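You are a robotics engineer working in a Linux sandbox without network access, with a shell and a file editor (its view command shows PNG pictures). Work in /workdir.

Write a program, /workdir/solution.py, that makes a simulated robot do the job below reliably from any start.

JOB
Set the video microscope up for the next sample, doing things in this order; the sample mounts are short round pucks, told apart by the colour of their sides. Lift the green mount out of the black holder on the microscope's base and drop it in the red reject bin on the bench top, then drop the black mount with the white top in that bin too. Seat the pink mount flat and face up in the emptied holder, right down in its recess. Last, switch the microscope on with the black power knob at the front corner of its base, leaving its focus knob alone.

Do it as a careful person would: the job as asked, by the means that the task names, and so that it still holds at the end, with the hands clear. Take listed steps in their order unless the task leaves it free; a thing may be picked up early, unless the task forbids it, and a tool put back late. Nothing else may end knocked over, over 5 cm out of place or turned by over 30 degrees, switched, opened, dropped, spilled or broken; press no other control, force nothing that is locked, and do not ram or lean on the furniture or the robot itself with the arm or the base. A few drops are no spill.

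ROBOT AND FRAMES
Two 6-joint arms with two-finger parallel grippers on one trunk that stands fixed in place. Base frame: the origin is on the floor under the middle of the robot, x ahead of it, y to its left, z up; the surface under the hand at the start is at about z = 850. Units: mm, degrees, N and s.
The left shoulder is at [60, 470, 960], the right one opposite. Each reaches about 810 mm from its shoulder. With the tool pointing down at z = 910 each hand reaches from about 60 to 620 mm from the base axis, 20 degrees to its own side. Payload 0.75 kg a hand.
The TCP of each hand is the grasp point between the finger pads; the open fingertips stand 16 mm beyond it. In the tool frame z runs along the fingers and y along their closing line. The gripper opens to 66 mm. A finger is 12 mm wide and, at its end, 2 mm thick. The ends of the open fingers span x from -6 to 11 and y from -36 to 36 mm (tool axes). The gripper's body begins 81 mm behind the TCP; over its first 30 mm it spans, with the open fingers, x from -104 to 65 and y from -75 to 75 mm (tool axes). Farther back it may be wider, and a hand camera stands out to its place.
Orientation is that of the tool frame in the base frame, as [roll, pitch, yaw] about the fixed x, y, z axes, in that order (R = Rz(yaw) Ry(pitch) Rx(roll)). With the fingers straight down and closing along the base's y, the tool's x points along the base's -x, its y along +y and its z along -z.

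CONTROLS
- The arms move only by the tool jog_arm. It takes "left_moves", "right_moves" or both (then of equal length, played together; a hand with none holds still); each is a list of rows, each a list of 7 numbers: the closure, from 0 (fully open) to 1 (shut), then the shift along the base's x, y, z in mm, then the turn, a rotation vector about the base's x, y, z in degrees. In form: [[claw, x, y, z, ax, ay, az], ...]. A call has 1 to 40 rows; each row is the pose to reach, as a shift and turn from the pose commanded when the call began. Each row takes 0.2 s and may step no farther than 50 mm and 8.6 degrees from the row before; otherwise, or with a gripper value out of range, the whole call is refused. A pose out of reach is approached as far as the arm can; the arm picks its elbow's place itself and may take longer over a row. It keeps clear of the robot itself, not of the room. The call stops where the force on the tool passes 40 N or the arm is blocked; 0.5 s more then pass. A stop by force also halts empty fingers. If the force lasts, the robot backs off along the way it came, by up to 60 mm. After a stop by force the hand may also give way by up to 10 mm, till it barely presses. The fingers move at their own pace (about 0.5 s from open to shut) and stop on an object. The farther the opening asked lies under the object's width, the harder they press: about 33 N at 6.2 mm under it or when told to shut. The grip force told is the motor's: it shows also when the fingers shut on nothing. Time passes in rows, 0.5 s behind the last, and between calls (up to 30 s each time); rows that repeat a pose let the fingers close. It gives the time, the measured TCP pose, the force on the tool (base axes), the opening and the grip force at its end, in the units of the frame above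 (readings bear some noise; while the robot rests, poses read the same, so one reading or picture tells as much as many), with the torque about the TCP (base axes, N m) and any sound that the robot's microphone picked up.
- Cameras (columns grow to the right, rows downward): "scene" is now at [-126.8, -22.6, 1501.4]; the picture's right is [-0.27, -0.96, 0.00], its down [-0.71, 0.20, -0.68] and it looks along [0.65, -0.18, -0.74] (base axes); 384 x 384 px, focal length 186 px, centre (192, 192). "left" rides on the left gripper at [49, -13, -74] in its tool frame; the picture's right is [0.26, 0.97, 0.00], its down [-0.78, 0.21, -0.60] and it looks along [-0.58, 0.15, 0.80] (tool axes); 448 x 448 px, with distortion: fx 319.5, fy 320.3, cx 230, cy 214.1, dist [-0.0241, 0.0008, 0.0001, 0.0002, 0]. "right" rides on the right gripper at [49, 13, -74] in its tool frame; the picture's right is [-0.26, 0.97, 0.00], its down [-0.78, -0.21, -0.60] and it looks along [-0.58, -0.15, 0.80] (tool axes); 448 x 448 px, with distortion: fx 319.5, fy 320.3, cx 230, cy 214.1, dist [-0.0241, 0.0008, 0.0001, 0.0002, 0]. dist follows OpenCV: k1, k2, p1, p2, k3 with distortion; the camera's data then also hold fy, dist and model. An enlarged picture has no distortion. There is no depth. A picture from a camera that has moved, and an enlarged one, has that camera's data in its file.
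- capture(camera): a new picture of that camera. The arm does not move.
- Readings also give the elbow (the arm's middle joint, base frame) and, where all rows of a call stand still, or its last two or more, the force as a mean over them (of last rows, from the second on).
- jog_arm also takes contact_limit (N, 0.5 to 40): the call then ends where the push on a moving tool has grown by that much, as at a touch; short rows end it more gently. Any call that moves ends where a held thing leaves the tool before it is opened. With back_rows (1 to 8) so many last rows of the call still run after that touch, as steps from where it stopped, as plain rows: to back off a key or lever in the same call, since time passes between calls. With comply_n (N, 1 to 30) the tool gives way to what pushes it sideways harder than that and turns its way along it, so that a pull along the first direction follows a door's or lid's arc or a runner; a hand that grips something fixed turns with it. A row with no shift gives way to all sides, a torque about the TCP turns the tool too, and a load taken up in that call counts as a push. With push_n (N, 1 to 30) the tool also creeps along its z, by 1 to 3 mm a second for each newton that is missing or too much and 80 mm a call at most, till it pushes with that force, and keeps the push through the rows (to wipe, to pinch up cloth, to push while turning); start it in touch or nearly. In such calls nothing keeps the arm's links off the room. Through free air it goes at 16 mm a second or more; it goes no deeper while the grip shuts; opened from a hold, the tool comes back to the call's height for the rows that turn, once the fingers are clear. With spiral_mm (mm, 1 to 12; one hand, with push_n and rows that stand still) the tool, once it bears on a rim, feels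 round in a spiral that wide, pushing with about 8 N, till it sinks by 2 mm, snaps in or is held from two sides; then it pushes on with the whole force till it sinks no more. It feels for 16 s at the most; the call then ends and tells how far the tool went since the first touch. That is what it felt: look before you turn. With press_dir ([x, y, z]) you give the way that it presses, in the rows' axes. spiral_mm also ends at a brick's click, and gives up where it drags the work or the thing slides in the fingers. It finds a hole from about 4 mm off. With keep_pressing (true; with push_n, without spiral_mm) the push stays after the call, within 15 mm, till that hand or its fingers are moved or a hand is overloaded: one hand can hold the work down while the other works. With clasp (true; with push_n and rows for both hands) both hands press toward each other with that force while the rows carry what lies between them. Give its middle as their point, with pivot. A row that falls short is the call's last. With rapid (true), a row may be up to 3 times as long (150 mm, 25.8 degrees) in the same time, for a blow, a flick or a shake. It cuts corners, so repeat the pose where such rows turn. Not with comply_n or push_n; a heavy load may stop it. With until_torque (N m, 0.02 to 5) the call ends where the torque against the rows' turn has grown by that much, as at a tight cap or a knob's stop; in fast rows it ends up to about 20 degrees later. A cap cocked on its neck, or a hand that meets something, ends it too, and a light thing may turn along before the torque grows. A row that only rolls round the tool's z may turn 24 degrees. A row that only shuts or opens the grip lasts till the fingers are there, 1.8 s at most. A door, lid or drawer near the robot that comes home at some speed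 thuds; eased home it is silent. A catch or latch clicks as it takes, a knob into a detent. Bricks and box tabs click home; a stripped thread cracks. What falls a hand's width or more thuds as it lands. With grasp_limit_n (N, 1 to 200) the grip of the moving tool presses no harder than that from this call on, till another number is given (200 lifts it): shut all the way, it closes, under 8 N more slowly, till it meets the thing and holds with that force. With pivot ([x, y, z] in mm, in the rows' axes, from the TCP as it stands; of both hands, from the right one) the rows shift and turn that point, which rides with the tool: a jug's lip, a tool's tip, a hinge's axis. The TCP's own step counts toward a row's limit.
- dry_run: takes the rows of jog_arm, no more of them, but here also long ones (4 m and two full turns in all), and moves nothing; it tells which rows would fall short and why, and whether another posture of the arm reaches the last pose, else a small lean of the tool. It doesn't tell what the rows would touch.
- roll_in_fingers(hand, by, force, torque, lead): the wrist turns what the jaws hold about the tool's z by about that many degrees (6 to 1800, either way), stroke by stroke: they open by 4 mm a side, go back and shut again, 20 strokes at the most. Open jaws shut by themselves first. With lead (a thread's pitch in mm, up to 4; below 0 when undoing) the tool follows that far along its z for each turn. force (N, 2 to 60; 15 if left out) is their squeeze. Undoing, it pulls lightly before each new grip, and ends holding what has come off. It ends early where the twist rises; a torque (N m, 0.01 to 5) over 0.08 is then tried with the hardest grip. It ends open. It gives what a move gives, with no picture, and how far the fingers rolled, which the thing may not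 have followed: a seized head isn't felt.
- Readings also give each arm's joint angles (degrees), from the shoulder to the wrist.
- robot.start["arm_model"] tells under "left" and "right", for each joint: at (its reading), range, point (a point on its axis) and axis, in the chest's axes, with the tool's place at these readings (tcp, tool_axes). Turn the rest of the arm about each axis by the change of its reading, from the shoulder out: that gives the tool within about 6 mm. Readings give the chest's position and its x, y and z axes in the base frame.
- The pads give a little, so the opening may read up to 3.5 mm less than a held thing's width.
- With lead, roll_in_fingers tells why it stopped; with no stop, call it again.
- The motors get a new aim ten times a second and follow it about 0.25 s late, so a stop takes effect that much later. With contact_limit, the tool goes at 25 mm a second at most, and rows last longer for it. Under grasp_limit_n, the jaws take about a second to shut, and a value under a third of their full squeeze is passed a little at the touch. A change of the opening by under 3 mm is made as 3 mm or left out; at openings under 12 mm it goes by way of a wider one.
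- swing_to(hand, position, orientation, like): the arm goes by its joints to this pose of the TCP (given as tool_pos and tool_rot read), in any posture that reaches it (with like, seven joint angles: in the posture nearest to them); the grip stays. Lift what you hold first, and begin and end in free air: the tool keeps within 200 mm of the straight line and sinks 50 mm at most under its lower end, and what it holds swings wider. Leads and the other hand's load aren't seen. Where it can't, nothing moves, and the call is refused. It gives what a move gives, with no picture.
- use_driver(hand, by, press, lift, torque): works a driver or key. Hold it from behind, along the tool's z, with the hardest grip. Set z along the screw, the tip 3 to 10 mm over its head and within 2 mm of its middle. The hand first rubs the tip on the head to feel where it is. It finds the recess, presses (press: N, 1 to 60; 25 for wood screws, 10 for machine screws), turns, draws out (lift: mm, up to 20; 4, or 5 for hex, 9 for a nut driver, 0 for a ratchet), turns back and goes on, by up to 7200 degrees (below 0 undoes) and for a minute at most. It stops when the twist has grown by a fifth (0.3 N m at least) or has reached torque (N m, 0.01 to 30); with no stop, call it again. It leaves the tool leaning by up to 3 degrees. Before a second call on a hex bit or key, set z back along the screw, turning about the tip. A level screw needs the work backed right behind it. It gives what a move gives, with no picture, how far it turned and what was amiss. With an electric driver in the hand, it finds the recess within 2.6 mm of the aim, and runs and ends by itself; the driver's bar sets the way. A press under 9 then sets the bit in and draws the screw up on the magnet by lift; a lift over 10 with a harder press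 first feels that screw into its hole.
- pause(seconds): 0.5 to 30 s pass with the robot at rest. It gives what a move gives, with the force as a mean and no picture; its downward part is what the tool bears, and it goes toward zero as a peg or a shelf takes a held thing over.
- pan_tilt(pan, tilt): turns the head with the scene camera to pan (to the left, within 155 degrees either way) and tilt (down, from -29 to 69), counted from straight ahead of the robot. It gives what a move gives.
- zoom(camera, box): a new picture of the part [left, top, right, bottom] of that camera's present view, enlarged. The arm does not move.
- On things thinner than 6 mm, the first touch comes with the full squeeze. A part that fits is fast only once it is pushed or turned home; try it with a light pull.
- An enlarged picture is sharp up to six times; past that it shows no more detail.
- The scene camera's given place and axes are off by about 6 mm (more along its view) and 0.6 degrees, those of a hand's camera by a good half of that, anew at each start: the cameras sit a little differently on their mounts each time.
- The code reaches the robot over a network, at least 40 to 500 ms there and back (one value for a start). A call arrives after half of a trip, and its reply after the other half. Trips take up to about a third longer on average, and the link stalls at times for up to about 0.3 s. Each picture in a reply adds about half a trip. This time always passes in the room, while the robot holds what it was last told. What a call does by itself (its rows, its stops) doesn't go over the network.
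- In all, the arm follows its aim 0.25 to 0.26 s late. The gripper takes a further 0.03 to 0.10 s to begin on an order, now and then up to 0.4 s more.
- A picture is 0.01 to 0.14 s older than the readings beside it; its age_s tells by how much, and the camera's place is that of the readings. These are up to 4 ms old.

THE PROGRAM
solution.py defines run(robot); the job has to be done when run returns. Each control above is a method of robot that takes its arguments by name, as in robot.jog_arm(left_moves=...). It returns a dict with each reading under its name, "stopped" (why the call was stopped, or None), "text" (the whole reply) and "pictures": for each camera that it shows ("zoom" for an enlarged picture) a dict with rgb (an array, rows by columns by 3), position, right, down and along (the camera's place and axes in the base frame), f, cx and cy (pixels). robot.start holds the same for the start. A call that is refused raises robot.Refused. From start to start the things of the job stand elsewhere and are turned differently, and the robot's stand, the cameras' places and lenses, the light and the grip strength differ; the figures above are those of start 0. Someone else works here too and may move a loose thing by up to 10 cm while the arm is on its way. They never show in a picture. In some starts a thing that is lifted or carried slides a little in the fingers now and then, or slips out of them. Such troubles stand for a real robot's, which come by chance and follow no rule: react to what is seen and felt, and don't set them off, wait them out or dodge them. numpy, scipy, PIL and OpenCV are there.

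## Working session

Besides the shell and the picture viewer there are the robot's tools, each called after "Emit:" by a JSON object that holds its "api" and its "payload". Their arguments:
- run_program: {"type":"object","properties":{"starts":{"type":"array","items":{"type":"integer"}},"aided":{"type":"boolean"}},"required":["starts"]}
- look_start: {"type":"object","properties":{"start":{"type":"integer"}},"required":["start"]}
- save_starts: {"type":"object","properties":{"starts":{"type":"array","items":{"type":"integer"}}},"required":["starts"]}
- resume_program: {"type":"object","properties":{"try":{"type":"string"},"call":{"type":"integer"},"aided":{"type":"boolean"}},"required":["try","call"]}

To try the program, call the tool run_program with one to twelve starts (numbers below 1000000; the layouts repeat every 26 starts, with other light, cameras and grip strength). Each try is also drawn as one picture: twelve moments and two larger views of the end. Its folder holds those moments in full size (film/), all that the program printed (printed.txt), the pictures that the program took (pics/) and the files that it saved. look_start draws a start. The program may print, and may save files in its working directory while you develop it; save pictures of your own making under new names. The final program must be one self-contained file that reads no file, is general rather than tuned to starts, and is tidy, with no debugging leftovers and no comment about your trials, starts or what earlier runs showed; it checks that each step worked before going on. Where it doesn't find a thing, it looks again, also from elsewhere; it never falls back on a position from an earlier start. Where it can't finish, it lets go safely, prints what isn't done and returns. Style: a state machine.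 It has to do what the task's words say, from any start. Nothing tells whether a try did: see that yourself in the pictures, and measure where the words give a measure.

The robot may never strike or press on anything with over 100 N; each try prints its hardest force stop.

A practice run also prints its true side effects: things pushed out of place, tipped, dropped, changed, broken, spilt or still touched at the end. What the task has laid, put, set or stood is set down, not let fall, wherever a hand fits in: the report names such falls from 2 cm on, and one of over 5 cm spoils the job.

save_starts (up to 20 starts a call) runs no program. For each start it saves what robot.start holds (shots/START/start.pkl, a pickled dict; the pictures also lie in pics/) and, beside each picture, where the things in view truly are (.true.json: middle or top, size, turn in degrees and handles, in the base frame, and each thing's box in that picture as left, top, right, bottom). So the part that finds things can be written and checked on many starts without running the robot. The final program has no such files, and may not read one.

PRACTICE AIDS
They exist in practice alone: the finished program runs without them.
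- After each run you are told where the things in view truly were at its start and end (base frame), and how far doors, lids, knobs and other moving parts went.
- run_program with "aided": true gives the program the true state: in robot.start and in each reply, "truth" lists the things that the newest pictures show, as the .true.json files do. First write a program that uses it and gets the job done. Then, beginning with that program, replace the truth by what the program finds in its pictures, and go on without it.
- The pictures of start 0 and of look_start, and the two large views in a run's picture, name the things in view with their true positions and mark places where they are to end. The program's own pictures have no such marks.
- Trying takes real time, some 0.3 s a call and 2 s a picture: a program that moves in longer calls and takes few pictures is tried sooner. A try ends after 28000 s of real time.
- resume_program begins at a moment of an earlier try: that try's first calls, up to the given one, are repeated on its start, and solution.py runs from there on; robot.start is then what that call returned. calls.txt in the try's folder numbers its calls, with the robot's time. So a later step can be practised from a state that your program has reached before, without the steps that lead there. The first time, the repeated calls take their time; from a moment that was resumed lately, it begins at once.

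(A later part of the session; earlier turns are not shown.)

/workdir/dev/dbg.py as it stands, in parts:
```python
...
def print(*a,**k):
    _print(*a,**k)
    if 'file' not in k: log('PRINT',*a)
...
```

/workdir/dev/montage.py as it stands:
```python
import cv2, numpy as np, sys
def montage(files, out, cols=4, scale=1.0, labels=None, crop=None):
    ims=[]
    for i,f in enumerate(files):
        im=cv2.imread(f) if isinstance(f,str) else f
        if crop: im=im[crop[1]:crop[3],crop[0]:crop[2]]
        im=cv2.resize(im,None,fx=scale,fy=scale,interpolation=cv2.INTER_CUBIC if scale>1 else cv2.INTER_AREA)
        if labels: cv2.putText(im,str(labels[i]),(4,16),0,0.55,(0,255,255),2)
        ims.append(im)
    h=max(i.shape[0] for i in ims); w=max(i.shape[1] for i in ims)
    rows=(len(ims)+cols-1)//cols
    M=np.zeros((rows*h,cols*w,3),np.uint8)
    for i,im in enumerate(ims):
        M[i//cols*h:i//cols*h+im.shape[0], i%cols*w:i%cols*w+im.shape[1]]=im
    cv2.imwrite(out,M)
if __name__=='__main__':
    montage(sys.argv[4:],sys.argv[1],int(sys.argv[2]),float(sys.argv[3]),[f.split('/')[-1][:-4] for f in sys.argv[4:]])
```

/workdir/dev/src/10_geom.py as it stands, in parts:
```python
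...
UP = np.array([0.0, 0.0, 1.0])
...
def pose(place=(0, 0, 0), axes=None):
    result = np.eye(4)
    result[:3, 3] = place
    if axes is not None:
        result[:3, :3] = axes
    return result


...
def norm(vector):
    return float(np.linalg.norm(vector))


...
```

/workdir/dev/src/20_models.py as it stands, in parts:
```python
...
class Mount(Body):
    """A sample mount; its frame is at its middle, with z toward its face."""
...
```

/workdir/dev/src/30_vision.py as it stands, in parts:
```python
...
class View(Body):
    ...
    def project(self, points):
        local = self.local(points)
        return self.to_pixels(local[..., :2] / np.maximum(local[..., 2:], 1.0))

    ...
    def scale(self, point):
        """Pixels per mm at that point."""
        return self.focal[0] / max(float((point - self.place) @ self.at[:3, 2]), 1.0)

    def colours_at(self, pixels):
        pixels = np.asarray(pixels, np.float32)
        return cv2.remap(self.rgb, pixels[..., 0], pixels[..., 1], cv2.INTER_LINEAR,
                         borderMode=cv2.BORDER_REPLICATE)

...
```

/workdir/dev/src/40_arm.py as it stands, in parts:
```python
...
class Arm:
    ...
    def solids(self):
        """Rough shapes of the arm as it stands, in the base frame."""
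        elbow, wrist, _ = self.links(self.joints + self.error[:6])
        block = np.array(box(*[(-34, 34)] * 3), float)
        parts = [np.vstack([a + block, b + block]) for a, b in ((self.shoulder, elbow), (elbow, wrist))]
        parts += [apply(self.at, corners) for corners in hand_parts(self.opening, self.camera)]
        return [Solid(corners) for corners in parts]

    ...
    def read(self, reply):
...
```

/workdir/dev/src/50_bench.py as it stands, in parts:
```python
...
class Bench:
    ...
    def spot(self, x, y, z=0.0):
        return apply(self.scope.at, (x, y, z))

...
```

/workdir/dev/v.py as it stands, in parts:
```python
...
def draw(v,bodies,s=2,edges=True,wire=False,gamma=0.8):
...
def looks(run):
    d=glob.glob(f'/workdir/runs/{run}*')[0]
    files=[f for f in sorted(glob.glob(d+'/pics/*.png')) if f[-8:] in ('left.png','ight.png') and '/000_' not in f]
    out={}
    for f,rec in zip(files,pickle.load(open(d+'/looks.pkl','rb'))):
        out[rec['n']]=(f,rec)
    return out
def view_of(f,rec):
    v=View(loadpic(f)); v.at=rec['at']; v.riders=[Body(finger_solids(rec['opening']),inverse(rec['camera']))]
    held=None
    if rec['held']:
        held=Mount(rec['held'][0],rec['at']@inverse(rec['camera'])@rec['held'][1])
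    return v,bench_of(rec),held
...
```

View /workdir/dev/m.png

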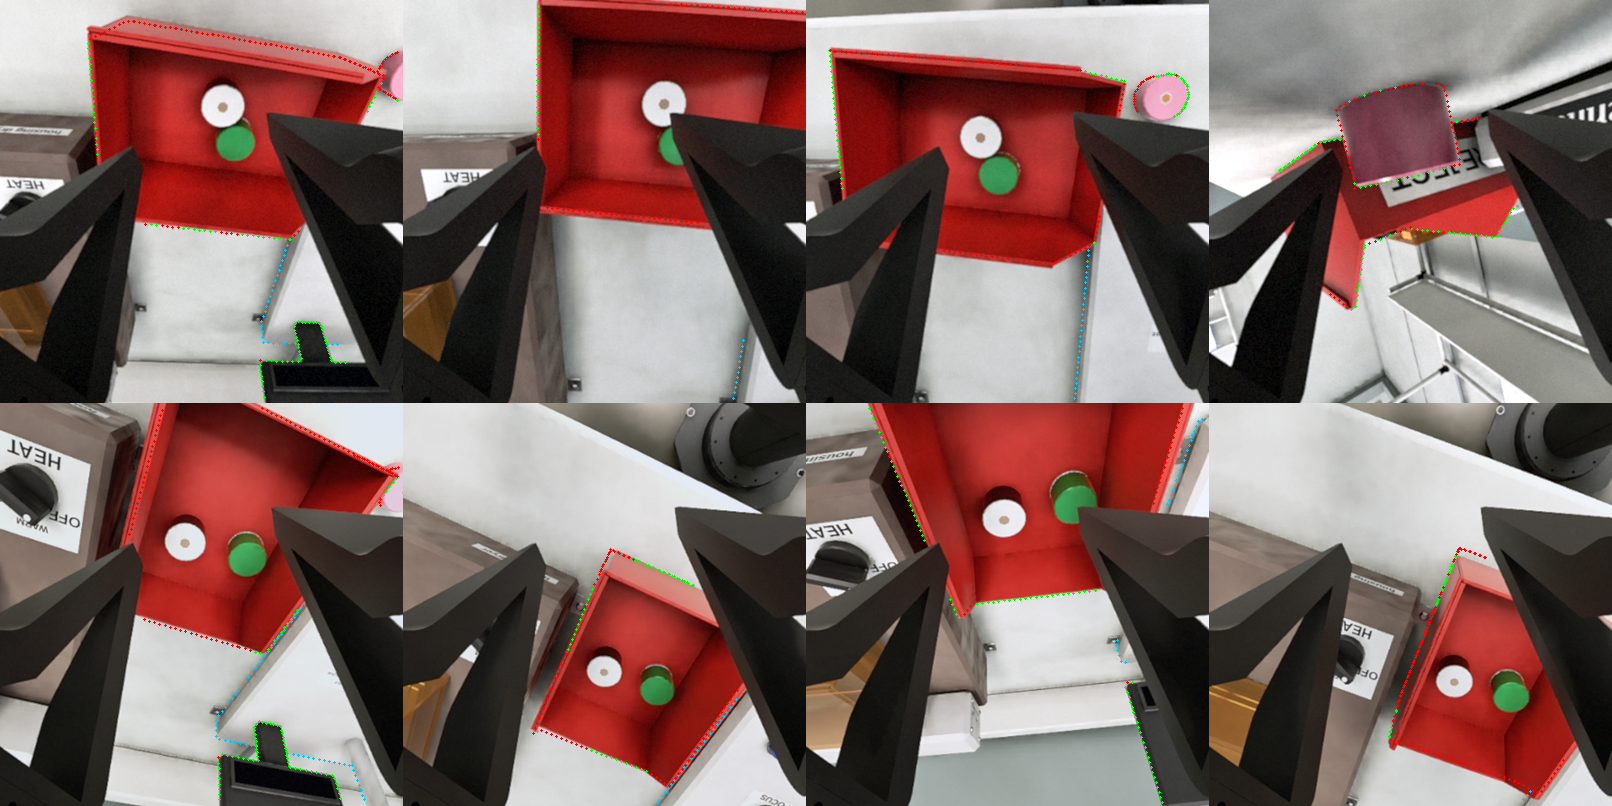

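```bash
cd /workdir/dev; cat > t16.py <<'E'
exec(open('/workdir/dev/v.py').read())
np.set_printoptions(precision=2)
L=looks('011_start0'); ims=[]
for n in (127,138,143,146):
    v,B,held=view_of(*L[n]); m=held or B.mounts['pink']
    print(n,[t['centre'] for t in L[n][1]['truth'] if t['name']=='polished mount'],m.place-B.scope.place+(590,-20,850), v.colours_at(v.project(m.place)[None,None]))
    u=(v.project(m.place)*2.5).astype(int); im=draw(v,[m],2.5,gamma=.7)
    ims.append(im[max(u[1]-200,0):u[1]+220,max(u[0]-240,0):u[0]+240])
montage(ims,'m.png',4,.85)
E
python3 t16.py
```

```text
127 [[361.0, -188.0, 863.0], [380.0, 150.0, 863.0]] [ 359.32 -187.26  862.5 ] [[[0.54 0.27 0.33]]]
138 [[361.0, -188.0, 863.0], [380.0, 150.0, 863.0]] [ 361.36 -191.82  862.63] [[[0.43 0.21 0.25]]]
143 [[313.0, -127.0, 924.0], [380.0, 150.0, 863.0]] [ 313.78 -128.49  922.51] [[[0.43 0.17 0.24]]]
146 [[517.0, -35.0, 961.0], [380.0, 150.0, 863.0]] [521.48 -34.09 961.19] [[[0.6  0.27 0.35]]]
```

View /workdir/dev/m.png

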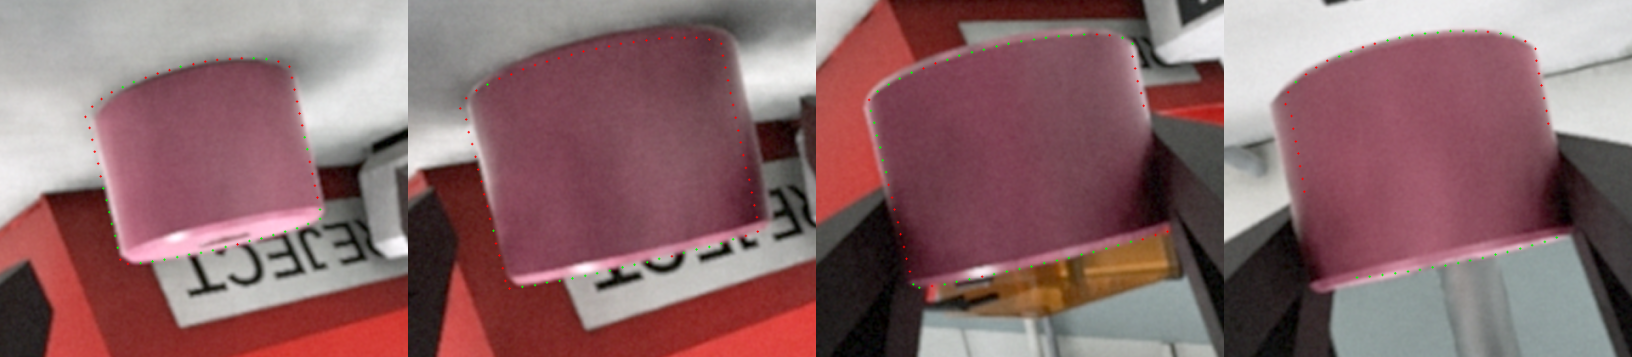

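```bash
cd /workdir/dev; cat > t17.py <<'E'
exec(open('/workdir/dev/v.py').read())
def prof(v,m,tag):
    m.solids[0].gloss=0
    side=np.cross(UP,m.place-v.place); side/=norm(side); d=norm(m.place-v.place); fw=np.cross(side,UP)
    for sg in (-1,1):
        for dz in (-6,):
            p=m.place+dz*UP+19*(sg*side*np.sqrt(1-(19/d)**2)-fw*19/d); u=v.project(p); n=v.project(p+sg*side)-u; n/=norm(n)
            t=np.array([n[1],-n[0]])
            pr=np.mean([v.colours_at((u+k*t+np.arange(-11,6)[:,None]*n)[None])[0] for k in (-2,-1,0,1,2)],0)
            print(tag,'%.1f'%v.scale(p),sg,' '.join('%3d'%x for x in pr[:,1]*100),'|',' '.join('%2d'%x for x in abs(pr[:,0]-pr[:,1])[::2]*100))
print(' '*11,' '.join('%3d'%k for k in range(-11,6)))
L=looks('011_start0')
for n,P in ((143,(313,-127,924)),(146,(517,-35,961))):
    v,B,h=view_of(*L[n]); prof(v,Mount('pink',pose(np.array(P)-(590,-20,850)+B.scope.place)),n)
for r in ('011_start0','011_start6'):
  L=looks(r)
  for n in list(L)[6:10]:
    v,B,h=view_of(*L[n])
    if not h: prof(v,Mount('green',pose(B.spot(0,0,53.5))),'g%d'%n)
E
python3 t17.py
```

```text
            -11 -10  -9  -8  -7  -6  -5  -4  -3  -2  -1   0   1   2   3   4   5
143 3.5 -1  15  15  15  15  16  17  19  21  25  34  38  30  20  17  17  17  19 | 22 21 21 21 23 37 57 63 62
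143 3.5 1  29  30  32  35  38  41  46  53  63  59  36  16  11  10  10  10  11 | 19 17 17 16 15 23 34 36 35
146 3.5 -1  23  24  25  26  27  30  32  36  42  50  60  65  63  60  58  54  48 | 26 25 23 21 18 12  3  0  0
146 3.5 1  26  26  27  28  30  31  33  36  40  46  59  75  84  85  85  85  84 | 26 27 26 25 22 15  3  0  0
g38 1.9 -1  30  29  29  29  28  28  27  25  23  21  19  13   6   2   1   1   3 | 22 21 20 19 16 11  4  0  0
g38 2.0 1  35  35  34  33  33  33  32  33  33  35  35  27  15   7   5   5   4 | 27 26 25 23 21 14  5  1  0
g43 2.8 -1  18  18  18  18  18  17  16  15  14  14  11   8   6   4   3   3   3 | 13 12 10 10  9  5  1  0  1
g43 2.8 1  18  18  19  19  19  19  21  22  24  30  33  27  15   7   5   6   7 | 15 15 14 14 12  8  4  1  1
g46 3.4 -1  12  12  14  15  16  17  18  18  17  19  18  12   6   4   4   3   4 |  8  7  7  7  7  5  2  0  0
g46 3.5 1   9   9  10  10  11  12  13  15  19  26  31  28  19  12  11  12  12 |  6  7  6  6  5  3  1  1  1
g39 2.0 -1  47  48  48  50  52  52  52  52  52  53  51  39  20   8   6   5   5 | 31 32 33 33 31 24 10  1  0
g39 2.0 1  22  21  19  19  18  17  16  16  15  13  10   4   0   0   0   0   1 | 14 13 11  9  8  5  0  0  0
g42 2.1 -1  44  46  47  47  48  48  49  48  49  51  52  41  21   7   4   3   2 | 31 32 32 31 28 22  9  1  0
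g42 2.1 1  20  20  19  18  17  17  17  16  14  13  11   9   4   2   2   2   2 | 13 12 11  9  7  4  1  0  0
g47 3.2 -1  39  40  41  41  43  44  44  44  45  48  48  37  17   4   1   0   1 | 25 25 26 26 25 20  9  0  0
g47 3.1 1  12  12  13  13  14  14  14  14  13  10   7   4   1   1   1   2   2 |  9  8  7  6  5  3  0  0  0
g51 4.1 -1  23  23  24  25  26  27  28  29  32  37  40  30  12   2   1   1   1 | 11 10 10  9  6  3  1  0  0
g51 4.1 1  11  12  13  15  18  19  20  20  18  15  12   7   3   3   3   3   2 |  5  5  4  3  3  2  1  0  0
```

```bash
cd /workdir; ls; ls dev dev/src runs; wc -l dev/src/*; cat build.sh dev/build.sh 2>/dev/null; cat dev/src/00_head.py dev/src/10_geom.py dev/src/20_models.py
```

```text
dev
pics
runs
shots
solution.py
start0
dev:
build.sh
dbg.py
expbase.py
explib.py
fric.py
grid.py
ik.py
kin.py
m.png
m1.png
m2.png
montage.py
mount.pkl
p.png
plot.py
poses.pkl
src
src_old1
t1.py
t10.py
t11.py
t12.py
t13.py
t14.py
t15.py
t16.py
t17.py
t2.py
t3.py
t4.py
t5.py
t6.py
t7.py
t8.py
t9.py
v.py

dev/src:
00_head.py
10_geom.py
20_models.py
30_vision.py
40_arm.py
50_bench.py
60_plan.py
70_job.py

runs:
003_start19
004_start19
005_start19
006_start19
007_start0
007_start13
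007_start6
008_start0
009_start0
010_start0
011_start0
011_start6
    8 dev/src/00_head.py
  155 dev/src/10_geom.py
  132 dev/src/20_models.py
  294 dev/src/30_vision.py
  241 dev/src/40_arm.py
  307 dev/src/50_bench.py
  319 dev/src/60_plan.py
  336 dev/src/70_job.py
 1792 total
#!/bin/bash
cd /workdir/dev
python3 - "$@" <<'P'
import glob,sys
parts=[open(f).read().strip('\n') for f in sorted(glob.glob('src/[0-9]*.py'))]
text=parts[0]+'\n\n'+'\n\n\n'.join(parts[1:])+'\n'
for a in sys.argv[1:]: text+='\n\n'+open(a+'.py').read()
open('/workdir/solution.py','w').write(text)
compile(text,'solution.py','exec')
P
"""Sets the video microscope up for the next sample.

A state machine works through the four steps of the job: the green mount and then the black one
go in the reject bin, the pink one is seated in the holder, and the power knob is turned on.
The scene camera finds the things. Each hand camera, by fitting the microscope's known shape to
its pictures, tells where its hand truly is, and checks every grip, drop and seating.
"""

from copy import copy
from enum import Enum, auto
from itertools import product

import cv2
import numpy as np
from scipy.spatial import ConvexHull
from scipy.spatial.transform import Rotation

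# ------------------------------------------------------------------------------------------
# Poses: 4 x 4 matrices, in mm; angles are in degrees
# ------------------------------------------------------------------------------------------

UP = np.array([0.0, 0.0, 1.0])


def turn(vector):
    return cv2.Rodrigues(np.radians(np.asarray(vector, float)))[0]


def turn_of(matrix):
    return Rotation.from_matrix(matrix).as_rotvec(degrees=True)


def rot_z(angle):
    c, s = np.cos(np.radians(angle)), np.sin(np.radians(angle))
    return np.array([[c, -s, 0], [s, c, 0], [0, 0, 1.0]])


def rot_y(angle):
    c, s = np.cos(np.radians(angle)), np.sin(np.radians(angle))
    return np.array([[c, 0, s], [0, 1.0, 0], [-s, 0, c]])


def pose(place=(0, 0, 0), axes=None):
    result = np.eye(4)
    result[:3, 3] = place
    if axes is not None:
        result[:3, :3] = axes
    return result


def inverse(a):
    return pose(-a[:3, :3].T @ a[:3, 3], a[:3, :3].T)


def apply(a, points):
    return np.asarray(points, float) @ a[:3, :3].T + a[:3, 3]


def shifted(a, shift):
    return pose(a[:3, 3] + shift, a[:3, :3])


def nudged(a, step):
    """The pose shifted by step[:3] and turned about its own origin by step[3:]."""
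    return pose(a[:3, 3] + step[:3], turn(step[3:]) @ a[:3, :3])


def step_between(a, b):
    return np.r_[b[:3, 3] - a[:3, 3], turn_of(b[:3, :3] @ a[:3, :3].T)]


def norm(vector):
    return float(np.linalg.norm(vector))


def bearing(vector):
    return float(np.degrees(np.arctan2(vector[1], vector[0])))


def angle_between(a, b):
    return float(np.degrees(np.arccos(np.clip(np.dot(a, b) / norm(a) / norm(b), -1, 1))))


def wrapped(angle):
    return (angle + 180) % 360 - 180


def within(point, xs, ys, margin=0.0):
    return xs[0] - margin < point[0] < xs[1] + margin and ys[0] - margin < point[1] < ys[1] + margin


def spread(*sigmas):
    return np.diag(np.square(np.array(sigmas, float)) + 1e-8)


class Solid:
    """A convex piece of a thing. colour names the test that its pixels pass, if there is one; gloss
    is how far its round side seems to end short, as it mirrors what is behind it."""

    def __init__(self, corners, colour=None, name="", gloss=0.0):
        self.corners = np.array(corners, float)
        self.planes = np.unique(ConvexHull(self.corners).equations.round(6), axis=0)
        self.middle = self.corners.mean(axis=0)
        self.radius = np.linalg.norm(self.corners - self.middle, axis=1).max()
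        self.low, self.high = self.corners.min(axis=0), self.corners.max(axis=0)
        self.colour, self.name, self.gloss = colour, name, gloss

    def entry(self, eye, rays, margin=0.0):
        """How many times its length each ray goes before it enters the solid grown by margin."""
        result = np.full(len(rays), np.inf)
        off_axis = np.linalg.norm(np.cross(self.middle - eye, rays), axis=1)
        near = off_axis < (self.radius + 2 * abs(margin)) * np.linalg.norm(rays, axis=1)
        if near.any():
            height = self.planes[:, :3] @ eye + self.planes[:, 3] - margin
            slope = rays[near] @ self.planes[:, :3].T
            slope[slope == 0] = 1e-9
            enter = np.where(slope < 0, -height / slope, 0).max(axis=1)
            leave = np.where(slope > 0, -height / slope, np.inf).min(axis=1)
            result[near] = np.where(enter < leave, enter, np.inf)
        return result

    def distance(self, points):
        """A lower bound of the distance of each point, below zero inside."""
        return (points @ self.planes[:, :3].T + self.planes[:, 3]).max(axis=1)


def box(xs, ys, zs):
    return [(x, y, z) for x in xs for y in ys for z in zs]


def chamfered(xs, ys, zs, cut):
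    inner = [(low + cut, high - cut) for low, high in (xs, ys, zs)]
    return box(xs, *inner[1:]) + box(inner[0], ys, inner[2]) + box(*inner[:2], zs)


def cylinder(radius, zs, x=0.0, y=0.0, sides=36):
    angles = np.arange(sides) * 2 * np.pi / sides
    return [(x + radius * np.cos(a), y + radius * np.sin(a), z) for a in angles for z in zs]


class Body:
    """A rigid thing: its solids and its pose in the base frame."""

    def __init__(self, solids, at):
        self.solids = solids
        self.at = at

    @property
    def place(self):
        return self.at[:3, 3]

    @property
    def yaw(self):
        return bearing(self.at[:3, 0])

    @property
    def corners(self):
        return apply(self.at, np.vstack([solid.corners for solid in self.solids]))

    def local(self, points):
        return apply(inverse(self.at), points)


# ------------------------------------------------------------------------------------------
# Shapes of the things of the job and of the hand
# ------------------------------------------------------------------------------------------

BENCH_Z = 850.0
MOUNT_RADIUS, MOUNT_HEIGHT = 19.0, 25.0
TWO_TONED = ("green", "black")      # these mounts have a white face

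# The microscope's frame has its origin on the bench under the holder, x toward its back.
BASE_TOP, RECESS_FLOOR, HOLDER_TOP = 35.0, 41.0, 46.9
RECESS_HALF, HOLDER_HALF, HOLDER_CUT = 22.0, 30.0, 1.15
BASE_XS, BASE_YS = (-143, 222), (-219, 115)
POWER_KNOB = (-100.0, 70.0, BASE_TOP)
FOCUS_KNOB = (0.0, -120.0, BASE_TOP)
CAPTURE_BUTTON = (-100.0, -170.0, 43.0)
KNOB_OFF, KNOB_ON = 45.0, -45.0
BAR_TOP = 23.5

BIN_HEIGHT = 99.0
BIN_XS, BIN_YS = (-104, 103), (-69.5, 69.5)


def knob_solids(at, name):
    return [Solid(apply(at, cylinder(16.2, (0, 7.2))), "black", name),
            Solid(apply(at, box((-15.8, 15.8), (-3.8, 3.8), (6, BAR_TOP))), "black", name + " bar")]


def microscope_solids():
    outer, inner, wall = (-HOLDER_HALF, HOLDER_HALF), RECESS_HALF, (RECESS_FLOOR, HOLDER_TOP)
    holder = [chamfered(outer, outer, (BASE_TOP, RECESS_FLOOR), HOLDER_CUT)]
    for side in ((inner, outer[1]), (outer[0], -inner)):
        holder += [chamfered(side, outer, wall, HOLDER_CUT), chamfered(outer, side, wall, HOLDER_CUT)]
    return [Solid(corners, "black", "holder") for corners in holder] + [
        Solid(box(BASE_XS, BASE_YS, (0, BASE_TOP)), None, "base"),
        Solid(cylinder(34, (169, 189)), None, "ring light"),
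        Solid(cylinder(21.6, (189, 345)), "black", "tube"),
        Solid(box((-26, 26), (-26, 26), (345, 400)), None, "head"),
        Solid(box((10, 175), (-25, 25), (200, 290)), None, "clamp"),
        Solid(cylinder(13, (BASE_TOP, 460), 150, sides=8), None, "post"),
        Solid(box((142.2, 151), (-248, -70.1), (99.3, 237.7)), "black", "monitor"),
        Solid(box((149, 167), (-178.2, -139.9), (BASE_TOP, 140)), "black", "monitor"),
        Solid(cylinder(10.7, (38, 46), *CAPTURE_BUTTON[:2]), "blue", "button"),
        *knob_solids(pose(FOCUS_KNOB, rot_z(60)), "focus")]


def neighbour_solids():
    """The room of the instruments to both sides of the microscope and its bin."""
    return [Solid(box((-170, 300), (-900, -452), (0, 92))), Solid(box((-150, 300), (-900, -478), (0, 170))),
            Solid(box((-185, 300), (275, 700), (0, 150)))]


def bin_solids():
    """An open parts bin; its low end leans out toward its own x."""
    (back, front), (right, left), foot, lip = BIN_XS, BIN_YS, 87, 54
    profile = ((back, 0), (back, BIN_HEIGHT), (62, BIN_HEIGHT), (front, lip), (foot, 0))
    pieces = [box((back, foot), BIN_YS, (0, 3)), box((back, back + 3), BIN_YS, (0, BIN_HEIGHT))]
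    pieces += [[(x, y, z) for x, z in profile for y in ys] for ys in ((right, right + 3), (left - 3, left))]
    labelled_end = box((foot - 3, foot), BIN_YS, (0,)) + box((front - 3, front), BIN_YS, (lip,))
    return [Solid(corners, "red", "bin") for corners in pieces + [labelled_end]]


class Mount(Body):
    """A sample mount; its frame is at its middle, with z toward its face."""

    def __init__(self, colour, at):
        half = MOUNT_HEIGHT / 2
        if colour in TWO_TONED:
            solids = [Solid(cylinder(MOUNT_RADIUS, (-half, half - 2.2)), colour, colour, 0.55),
                      Solid(cylinder(MOUNT_RADIUS - 0.3, (half - 2.2, half + 0.5)), "white", "face")]
        else:
            solids = [Solid(cylinder(MOUNT_RADIUS, (-half, half)), colour, colour, 0.55)]
        super().__init__(solids, at)
        self.colour = colour

    def posed(self, at):
        """The same mount at another pose."""
        other = copy(self)
        other.at = at
        return other

    @property
    def axis(self):
        return self.at[:3, 2]

    @property
    def lying(self):
        return abs(self.axis[2]) < 0.5

    @property
    def depth(self):
        """How far its lowest point is below its middle."""
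        upright = min(abs(self.axis[2]), 1.0)
        return MOUNT_HEIGHT / 2 * upright + MOUNT_RADIUS * np.sqrt(1 - upright ** 2)


def finger_solids(opening, colour=None):
    solids = []
    for side in (-1, 1):
        tip, waist, root = (box(xs, [side * (opening / 2 + y) for y in ys], (z,)) for xs, ys, z in (
            ((-1.8, 8.1), (0, 1.7), 16), ((-18.3, 16.9), (4.5, 23.4), -30), ((-30, 26), (5, 30), -60)))
        solids += [Solid(tip + waist, colour, "finger"), Solid(waist + root, None, "finger")]
    return solids


def skin(corners, gap):
    """Points over a solid given by eight corners in the order of box()."""
    grid = np.array(corners, float).reshape(2, 2, 2, 3)
    for axis in range(3):
        low, high = np.take(grid, 0, axis), np.take(grid, 1, axis)
        count = int(np.linalg.norm(high - low, axis=-1).max() // gap) + 2
        grid = np.moveaxis(np.linspace(low, high, count), 0, axis)
    inner = np.zeros(grid.shape[:3], bool)
    inner[1:-1, 1:-1, 1:-1] = True
    return grid[~inner]


def hand_parts(opening, camera):
    """The corners of the hand's parts in the tool frame; camera is the hand camera's pose there."""
    block = pose((-82.5, 0, -104.7), rot_y(25))
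    return [*(solid.corners for solid in finger_solids(opening)),
            *(box((-22, 22), (s * opening / 2, s * (opening / 2 + 26)), (-81, -60)) for s in (-1, 1)),
            box((-25, 28), (-75, 75), (-122, -81)),
            box((-32, 32), (-35, 35), (-235, -122)),
            apply(block, box((-21, 21), (-21, 21), (-23, 0))),
            apply(camera, box((-8, 8), (-8, 8), (-16, 0)))]


def hand_points(opening, camera):
    """Points all over the hand, closer together toward the fingertips."""
    return np.vstack([skin(corners, 9 if k < 4 or k > 7 else 14 if k < 7 else 24)
                      for k, corners in enumerate(hand_parts(opening, camera))])
```

```bash
cd /workdir; cat dev/src/30_vision.py
```

```text
# ------------------------------------------------------------------------------------------
# Seeing: colour tests, and fitting the outlines of solids to a picture
# ------------------------------------------------------------------------------------------

def has_colour(colour, rgb, loosely=False):
    """Tests white-balanced pixels (the bench is about 1) for a colour; loosely allows for gloss and shade."""
    r, g, b = rgb[..., 0], rgb[..., 1], rgb[..., 2]
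    most, least = np.maximum(np.maximum(r, g), b), np.minimum(np.minimum(r, g), b)
    if colour == "black":
        return (most < (0.56 if loosely else 0.33)) & (most - least < 0.07 + 0.02 * loosely)
    if colour == "white":
        return (least > (0.5 if loosely else 0.72)) & (most - least < 0.14)
    if colour == "green":
        return (g > 1.15 * r + 0.015) & (g > 1.06 * b + 0.01) if loosely else (g > 1.35 * r + 0.03) & (g > 1.15 * b + 0.02)
    if colour == "pink":
        return (r > (1.1 if loosely else 1.17) * g + 0.02) & (b > g + 0.2 * (r - g)) & (b < r) & (r > 0.3)
    if colour == "red":
        return (r > (1.25 if loosely else 1.5) * g + 0.04) & (np.abs(g - b) < 0.12 * (r - g) + 0.015) & (r > 0.13)
    if colour == "blue":
        return (b > (1.3 if loosely else 1.7) * r + 0.05) & (b > (1.3 if loosely else 1.6) * g + 0.03)
    if colour == "tan":
        return (r > 1.12 * g) & (g > 1.06 * b) & (b > 0.3)
    raise ValueError(colour)


class View(Body):
    """A picture with its camera; at is the camera's pose (right, down, along)."""

    def __init__(self, picture):
        axes = np.column_stack([picture["right"], picture["down"], picture["along"]])
        super().__init__([], pose(picture["position"], Rotation.from_matrix(axes).as_matrix()))
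        self.focal = np.array([picture["f"], picture.get("fy", picture["f"])], float)
        self.centre = np.array([picture["cx"], picture["cy"]], float) - 0.5
        self.dist = np.array(picture.get("dist", np.zeros(5)), float)
        rgb = np.asarray(picture["rgb"], np.float32)
        self.size = np.array(rgb.shape[1::-1])
        sample = rgb[::3, ::3].reshape(-1, 3)
        low, high = np.percentile(sample.min(axis=1), [86, 97])
        bright = sample[(sample.min(axis=1) >= low) & (sample.min(axis=1) <= high)]
        self.rgb = rgb / np.maximum(np.median(bright, axis=0), 1)
        self.riders = []        # bodies that move with the camera, posed in its frame
        self.anchored = False   # whether its pose has been fitted to the microscope
        self.held_score = 0.0   # how well it shows the mount in the fingers

    def riding(self):
        return [Body(rider.solids, self.at @ rider.at) for rider in self.riders]

    def to_pixels(self, flat):
        k1, k2, p1, p2, k3 = self.dist
        x, y = flat[..., 0], flat[..., 1]
        rr = np.minimum(x * x + y * y, 4.0)
        radial = 1 + rr * (k1 + rr * (k2 + rr * k3))
        bent = np.stack([x * radial + 2 * p1 * x * y + p2 * (rr + 2 * x * x),
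                         y * radial + 2 * p2 * x * y + p1 * (rr + 2 * y * y)], axis=-1)
        return bent * self.focal + self.centre

    def project(self, points):
        local = self.local(points)
        return self.to_pixels(local[..., :2] / np.maximum(local[..., 2:], 1.0))

    def shows(self, points, border=0):
        pixels = self.project(points)
        return np.all((pixels >= border) & (pixels <= self.size - 1 - border), axis=-1)

    def sees(self, points, bodies):
        """Whether all the points are in the picture with none of the bodies before them."""
        rays = points - self.place
        return bool(self.shows(points, border=2).all()) and all(
            piece.entry(body.local(self.place), rays @ body.at[:3, :3]).min() >= 1
            for body in bodies + self.riding() for piece in body.solids)

    def ray(self, pixels):
        pixels = np.asarray(pixels, float)
        flat = (pixels - self.centre) / self.focal
        for _ in range(4):
            flat = flat + (pixels - self.to_pixels(flat)) / self.focal
        direction = np.concatenate([flat, np.ones_like(flat[..., :1])], axis=-1) @ self.at[:3, :3].T
        return direction / np.linalg.norm(direction, axis=-1, keepdims=True)

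    def on_level(self, pixel, z):
        """Where the ray through the pixel meets the height z; None if it never does."""
        direction = self.ray(pixel)
        length = (z - self.place[2]) / direction[2] if abs(direction[2]) > 1e-3 else -1
        return self.place + length * direction if length > 0 else None

    def scale(self, point):
        """Pixels per mm at that point."""
        return self.focal[0] / max(float((point - self.place) @ self.at[:3, 2]), 1.0)

    def colours_at(self, pixels):
        pixels = np.asarray(pixels, np.float32)
        return cv2.remap(self.rgb, pixels[..., 0], pixels[..., 1], cv2.INTER_LINEAR,
                         borderMode=cv2.BORDER_REPLICATE)

    def patches(self, colour, least_area):
        """The connected patches of that colour, largest first, as arrays of pixels."""
        mask = has_colour(colour, cv2.GaussianBlur(self.rgb, (0, 0), 0.8)).astype(np.uint8)
        for rider in self.riding():
            for solid in rider.solids:
                hull = cv2.convexHull(self.project(apply(rider.at, solid.corners)).astype(np.int32))
                cv2.fillConvexPoly(mask, hull, 0)
                cv2.polylines(mask, [hull], True, 0, 8)
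        mask = cv2.morphologyEx(mask, cv2.MORPH_OPEN, np.ones((3, 3), np.uint8))
        count, labels, stats, _ = cv2.connectedComponentsWithStats(mask)
        large = [i for i in range(1, count) if stats[i, cv2.CC_STAT_AREA] >= least_area]
        found = [np.argwhere(labels == i)[:, ::-1].astype(float) for i in large]
        return sorted(found, key=len, reverse=True)

    def outline(self, body, solid, bodies):
        """Points (base frame) along the visible outline of a solid, with outward picture normals."""
        corners = apply(body.at, solid.corners)
        local = self.local(corners)
        nothing = np.zeros((0, 3)), np.zeros((0, 2))
        if local[:, 2].min() < 8:
            return nothing
        flat = local[:, :2] / local[:, 2:] * self.focal[0]
        ring = cv2.convexHull(flat.astype(np.float32), returnPoints=False).ravel()
        start, end = ring, np.roll(ring, -1)
        sides = flat[end] - flat[start]
        lengths = np.linalg.norm(sides, axis=1) + 1e-9
        ends = np.cumsum(lengths)
        gap = max(np.clip(ends[-1] / 60, 2.5, 6.0), ends[-1] / 500)
        along = np.arange(gap / 2, ends[-1], gap)
        side = np.searchsorted(ends, along)
        part = 1 - (ends[side] - along) / lengths[side]
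        near, far = local[start[side], 2], local[end[side], 2]
        part = part * near / (part * near + (1 - part) * far)
        points = corners[start[side]] + part[:, None] * (corners[end[side]] - corners[start[side]])
        normals = np.column_stack([sides[side, 1], -sides[side, 0]]) / lengths[side, None]
        on_side = np.abs(solid.corners[end[side], 2] - solid.corners[start[side], 2]) > 1
        points -= (normals @ self.at[:3, :2].T) * solid.gloss * on_side[:, None]
        keep = self.shows(points, border=4)
        beside = points + (normals @ self.at[:3, :2].T) * near[:, None] * 2.5 / self.focal[0]
        for other, margin in [(b, -0.3) for b in bodies] + [(b, 1.5) for b in self.riding()]:
            eye = other.local(self.place)
            rays, past = (points - self.place) @ other.at[:3, :3], (beside - self.place) @ other.at[:3, :3]
            for piece in other.solids:
                if piece is not solid and keep.any():
                    keep[keep] = piece.entry(eye, rays[keep], margin) >= 1
                    if piece.colour == solid.colour:
                        keep[keep] = np.isinf(piece.entry(eye, past[keep]))
        return points[keep], normals[keep]

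    def render(self, body, bodies):
        """A grid of pixels over the body's place in the picture: the pixels, the colour of the
        foremost solid at each, where that is the body, and where the body is, hidden or not."""
        corners = np.clip(self.project(body.corners), -self.size, 2 * self.size)
        low, high = corners.min(axis=0), corners.max(axis=0)
        grid = np.linspace(low - 0.15 * (high - low), high + 0.15 * (high - low), 44)
        pixels = np.stack(np.meshgrid(grid[:, 0], grid[:, 1]), axis=-1).reshape(-1, 2)
        rays = self.ray(pixels)
        nearest, front = np.full(len(rays), np.inf), np.full(len(rays), "", "U8")
        covered, own = np.zeros(len(rays), bool), np.zeros(len(rays), bool)
        others = [(b, 0.0) for b in bodies if b is not body] + [(b, 1.0) for b in self.riding()]
        for other, margin in [(body, 0.0)] + others:
            for piece in other.solids:
                depth = piece.entry(other.local(self.place), rays @ other.at[:3, :3], margin)
                first = depth < nearest
                nearest[first], own[first] = depth[first], other is body
                front[first] = piece.colour or ("black" if margin else "")
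                covered |= first & (other is body)
        return pixels, front, own, covered

    def likeness(self, body, bodies):
        """How well the picture shows the body where it is posed, from 1 down, and which share of
        the body is in sight."""
        pixels, front, own, covered = self.render(body, bodies)
        colours = self.colours_at(pixels[None])[0]
        inside = np.all((pixels >= 0) & (pixels <= self.size - 1), axis=1)
        main, seen = body.solids[0].colour, own & inside
        spill = (inside & ~own & (front != main) & has_colour(main, colours)).sum()
        scores = []
        for colour in set(front[seen]):
            part = seen & (front == colour)
            if colour == main or part.sum() > 0.2 * seen.sum():
                scores.append((part & has_colour(colour, colours, loosely=True)).sum()
                              / (part.sum() + spill * (colour == main)))
        return min(scores, default=0.0) * (main in front[seen]), seen.sum() / max(covered.sum(), 1)

    def centre_on(self, body, bodies, patch):
        """Slides the body on its level until its main colour lies on the patch."""
        for _ in range(2):
            pixels, front, own, _ = self.render(body, bodies)
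            shown = own & (front == body.solids[0].colour) & np.all((pixels >= 0) & (pixels < self.size), axis=1)
            if shown.any():
                pixel = self.project(body.place) + patch.mean(axis=0) - pixels[shown].mean(axis=0)
                place = self.on_level(pixel, body.place[2])
                if place is not None:
                    body.at = pose(place, body.at[:3, :3])

    def turned_onto(self, body, span=9.0):
        """The camera's pose, turned by up to span so that the body's outline fits the picture best."""
        tilts, rolls = np.linspace(-span, span, 25), np.linspace(-span, span, 7)
        turns = Rotation.from_rotvec(box(tilts, tilts, rolls), degrees=True).as_matrix()
        scores = np.zeros(len(turns))
        for solid in body.solids:
            points, normals = self.outline(body, solid, [body]) if solid.colour else ([], [])
            if len(points):
                mask = cv2.GaussianBlur(has_colour(solid.colour, self.rgb).astype(np.float32), (0, 0), 1.5)
                local = self.local(points[::2]) @ turns
                pixels = self.to_pixels(local[..., :2] / np.maximum(local[..., 2:], 1.0))
                inner, outer = (cv2.remap(mask, (pixels + side * normals[::2]).astype(np.float32), None,
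                                          cv2.INTER_NEAREST, borderMode=cv2.BORDER_REPLICATE) for side in (-3, 3))
                scores += (inner - outer).sum(axis=1) / np.sqrt(len(points))
        return self.at @ pose(axes=turns[scores.argmax()])

    def find_edges(self, points, normals, colour, reach):
        """Along each normal, the nearest step out of that colour: (found, pixels)."""
        pixels = self.project(points)
        offsets = np.arange(-reach - 4, reach + 4.25, 0.5)
        lines = pixels[:, None] + offsets[None, :, None] * normals[:, None]
        aside = normals[:, None, ::-1] * (1, -1)
        profile = sum(self.colours_at(lines + side * aside) for side in (-1, 0, 1)) / 3
        count = len(offsets) - 16
        at = lambda values, offset: values[:, 8 + offset:8 + offset + count]
        inner, outer = (sum(at(profile, side * k) for k in (5, 6, 7)) / 3 for side in (-1, 1))
        contrast = np.linalg.norm(outer - inner, axis=2)
        before, slope, after = (np.linalg.norm(at(profile, k + 2) - at(profile, k - 2), axis=2) for k in (-1, 0, 1))
        steps = (slope >= before) & (slope > after) & (slope > 0.4 * contrast) & (contrast > 0.2)
        steps &= has_colour(colour, inner, loosely=True)
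        if colour == "white":
            steps &= outer.sum(axis=2) < inner.sum(axis=2)
        elif colour == "black":
            steps &= (outer.sum(axis=2) > 1.5 * inner.sum(axis=2)) & ~has_colour(colour, outer)
        else:
            steps &= ~has_colour(colour, outer)
        steps &= np.all((at(lines, 0) > 3) & (at(lines, 0) < self.size - 4), axis=2)
        chosen = np.arange(len(points)), np.where(steps, np.abs(offsets[8:8 + count]), 1e6).argmin(axis=1)
        rise = (outer - inner)[chosen]
        risen = sum(np.clip(np.sum((at(profile, k) - inner)[chosen] * rise, axis=1)
                            / (np.square(rise).sum(axis=1) + 1e-6), 0, 1) for k in range(-5, 6))
        return steps[chosen], pixels + (offsets[8 + chosen[1]] + 2.75 - 0.5 * risen)[:, None] * normals

    def fit(self, shown, bodies, free, reaches=(10, 6, 3, 2), begin_at=None):
        """Moves what is in free (body or view: covariance of its pose) until the coloured solids of
        the bodies in shown have their outlines on the picture's edges. bodies may hide them."""
        order = list(free)
        priors = [body.at.copy() for body in order]
        bodies = bodies + [body for body in shown if body not in bodies]
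        if begin_at is not None:
            self.at = begin_at
        belief = np.zeros((6 * len(order),) * 2)
        for i, body in enumerate(order):
            belief[6 * i:6 * i + 6, 6 * i:6 * i + 6] = np.linalg.inv(free[body])
        information, tally = belief, {}
        for reach in reaches:
            edges = []
            for body in shown:
                for solid in body.solids:
                    if solid.colour:
                        points, normals = self.outline(body, solid, bodies)
                        if len(points):
                            found, pixels = self.find_edges(points, normals, solid.colour, reach)
                            edges.append((body, solid, body.local(points[found]),
                                          normals[found], pixels[found], len(points)))
            for _ in range(4):
                information, tally = belief.copy(), {}
                pull = belief @ np.concatenate([step_between(b.at, p) for b, p in zip(order, priors)]
                                               or [np.zeros(0)])
                for body, solid, local, normals, pixels, expected in edges:
                    points = apply(body.at, local)
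                    miss = np.sum((pixels - self.project(points)) * normals, axis=1)
                    seen = self.local(points)
                    slope = np.column_stack([normals, -np.sum(normals * seen[:, :2], axis=1) / seen[:, 2]])
                    slope = (slope * self.focal[0] / seen[:, 2:]) @ self.at[:3, :3].T
                    jacobian = np.zeros((len(points), len(pull)))
                    for i, other in enumerate(order):
                        if other is body or other is self:
                            lever = np.radians(np.cross(points - other.place, slope))
                            sign = -1 if other is self else 1
                            jacobian[:, 6 * i:6 * i + 6] = sign * np.hstack([slope, lever])
                    weight = 0.5 / (1 + np.square(miss / (0.4 * reach))) ** 2
                    information += jacobian.T @ (jacobian * weight[:, None])
                    pull += jacobian.T @ (weight * miss)
                    close = np.abs(miss) < 1.0 + 0.35 * self.scale(body.place)
                    tally[solid.name] = tally.get(solid.name, 0) + np.array([close.sum(), expected])
                step = np.linalg.solve(information, pull)
                for i, body in enumerate(order):
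                    body.at = nudged(body.at, step[6 * i:6 * i + 6])
        remaining = np.linalg.inv(information)
        steps = np.concatenate([step_between(b.at, p) for b, p in zip(order, priors)])
        return Match(tally, np.sqrt(steps @ belief @ steps),
                     {body: remaining[6 * i:6 * i + 6, 6 * i:6 * i + 6] for i, body in enumerate(order)})


class Match:
    """What a fit found: by name, how many outline points lie on edges and how many were expected;
    how many standard deviations it moved things; and the covariances that remain."""

    def __init__(self, tally, surprise, doubts):
        self.tally, self.surprise, self.doubts = tally, surprise, doubts
        self.hits, self.expected = sum(tally.values(), np.zeros(2))
        self.share = self.hits / max(self.expected, 12)
```

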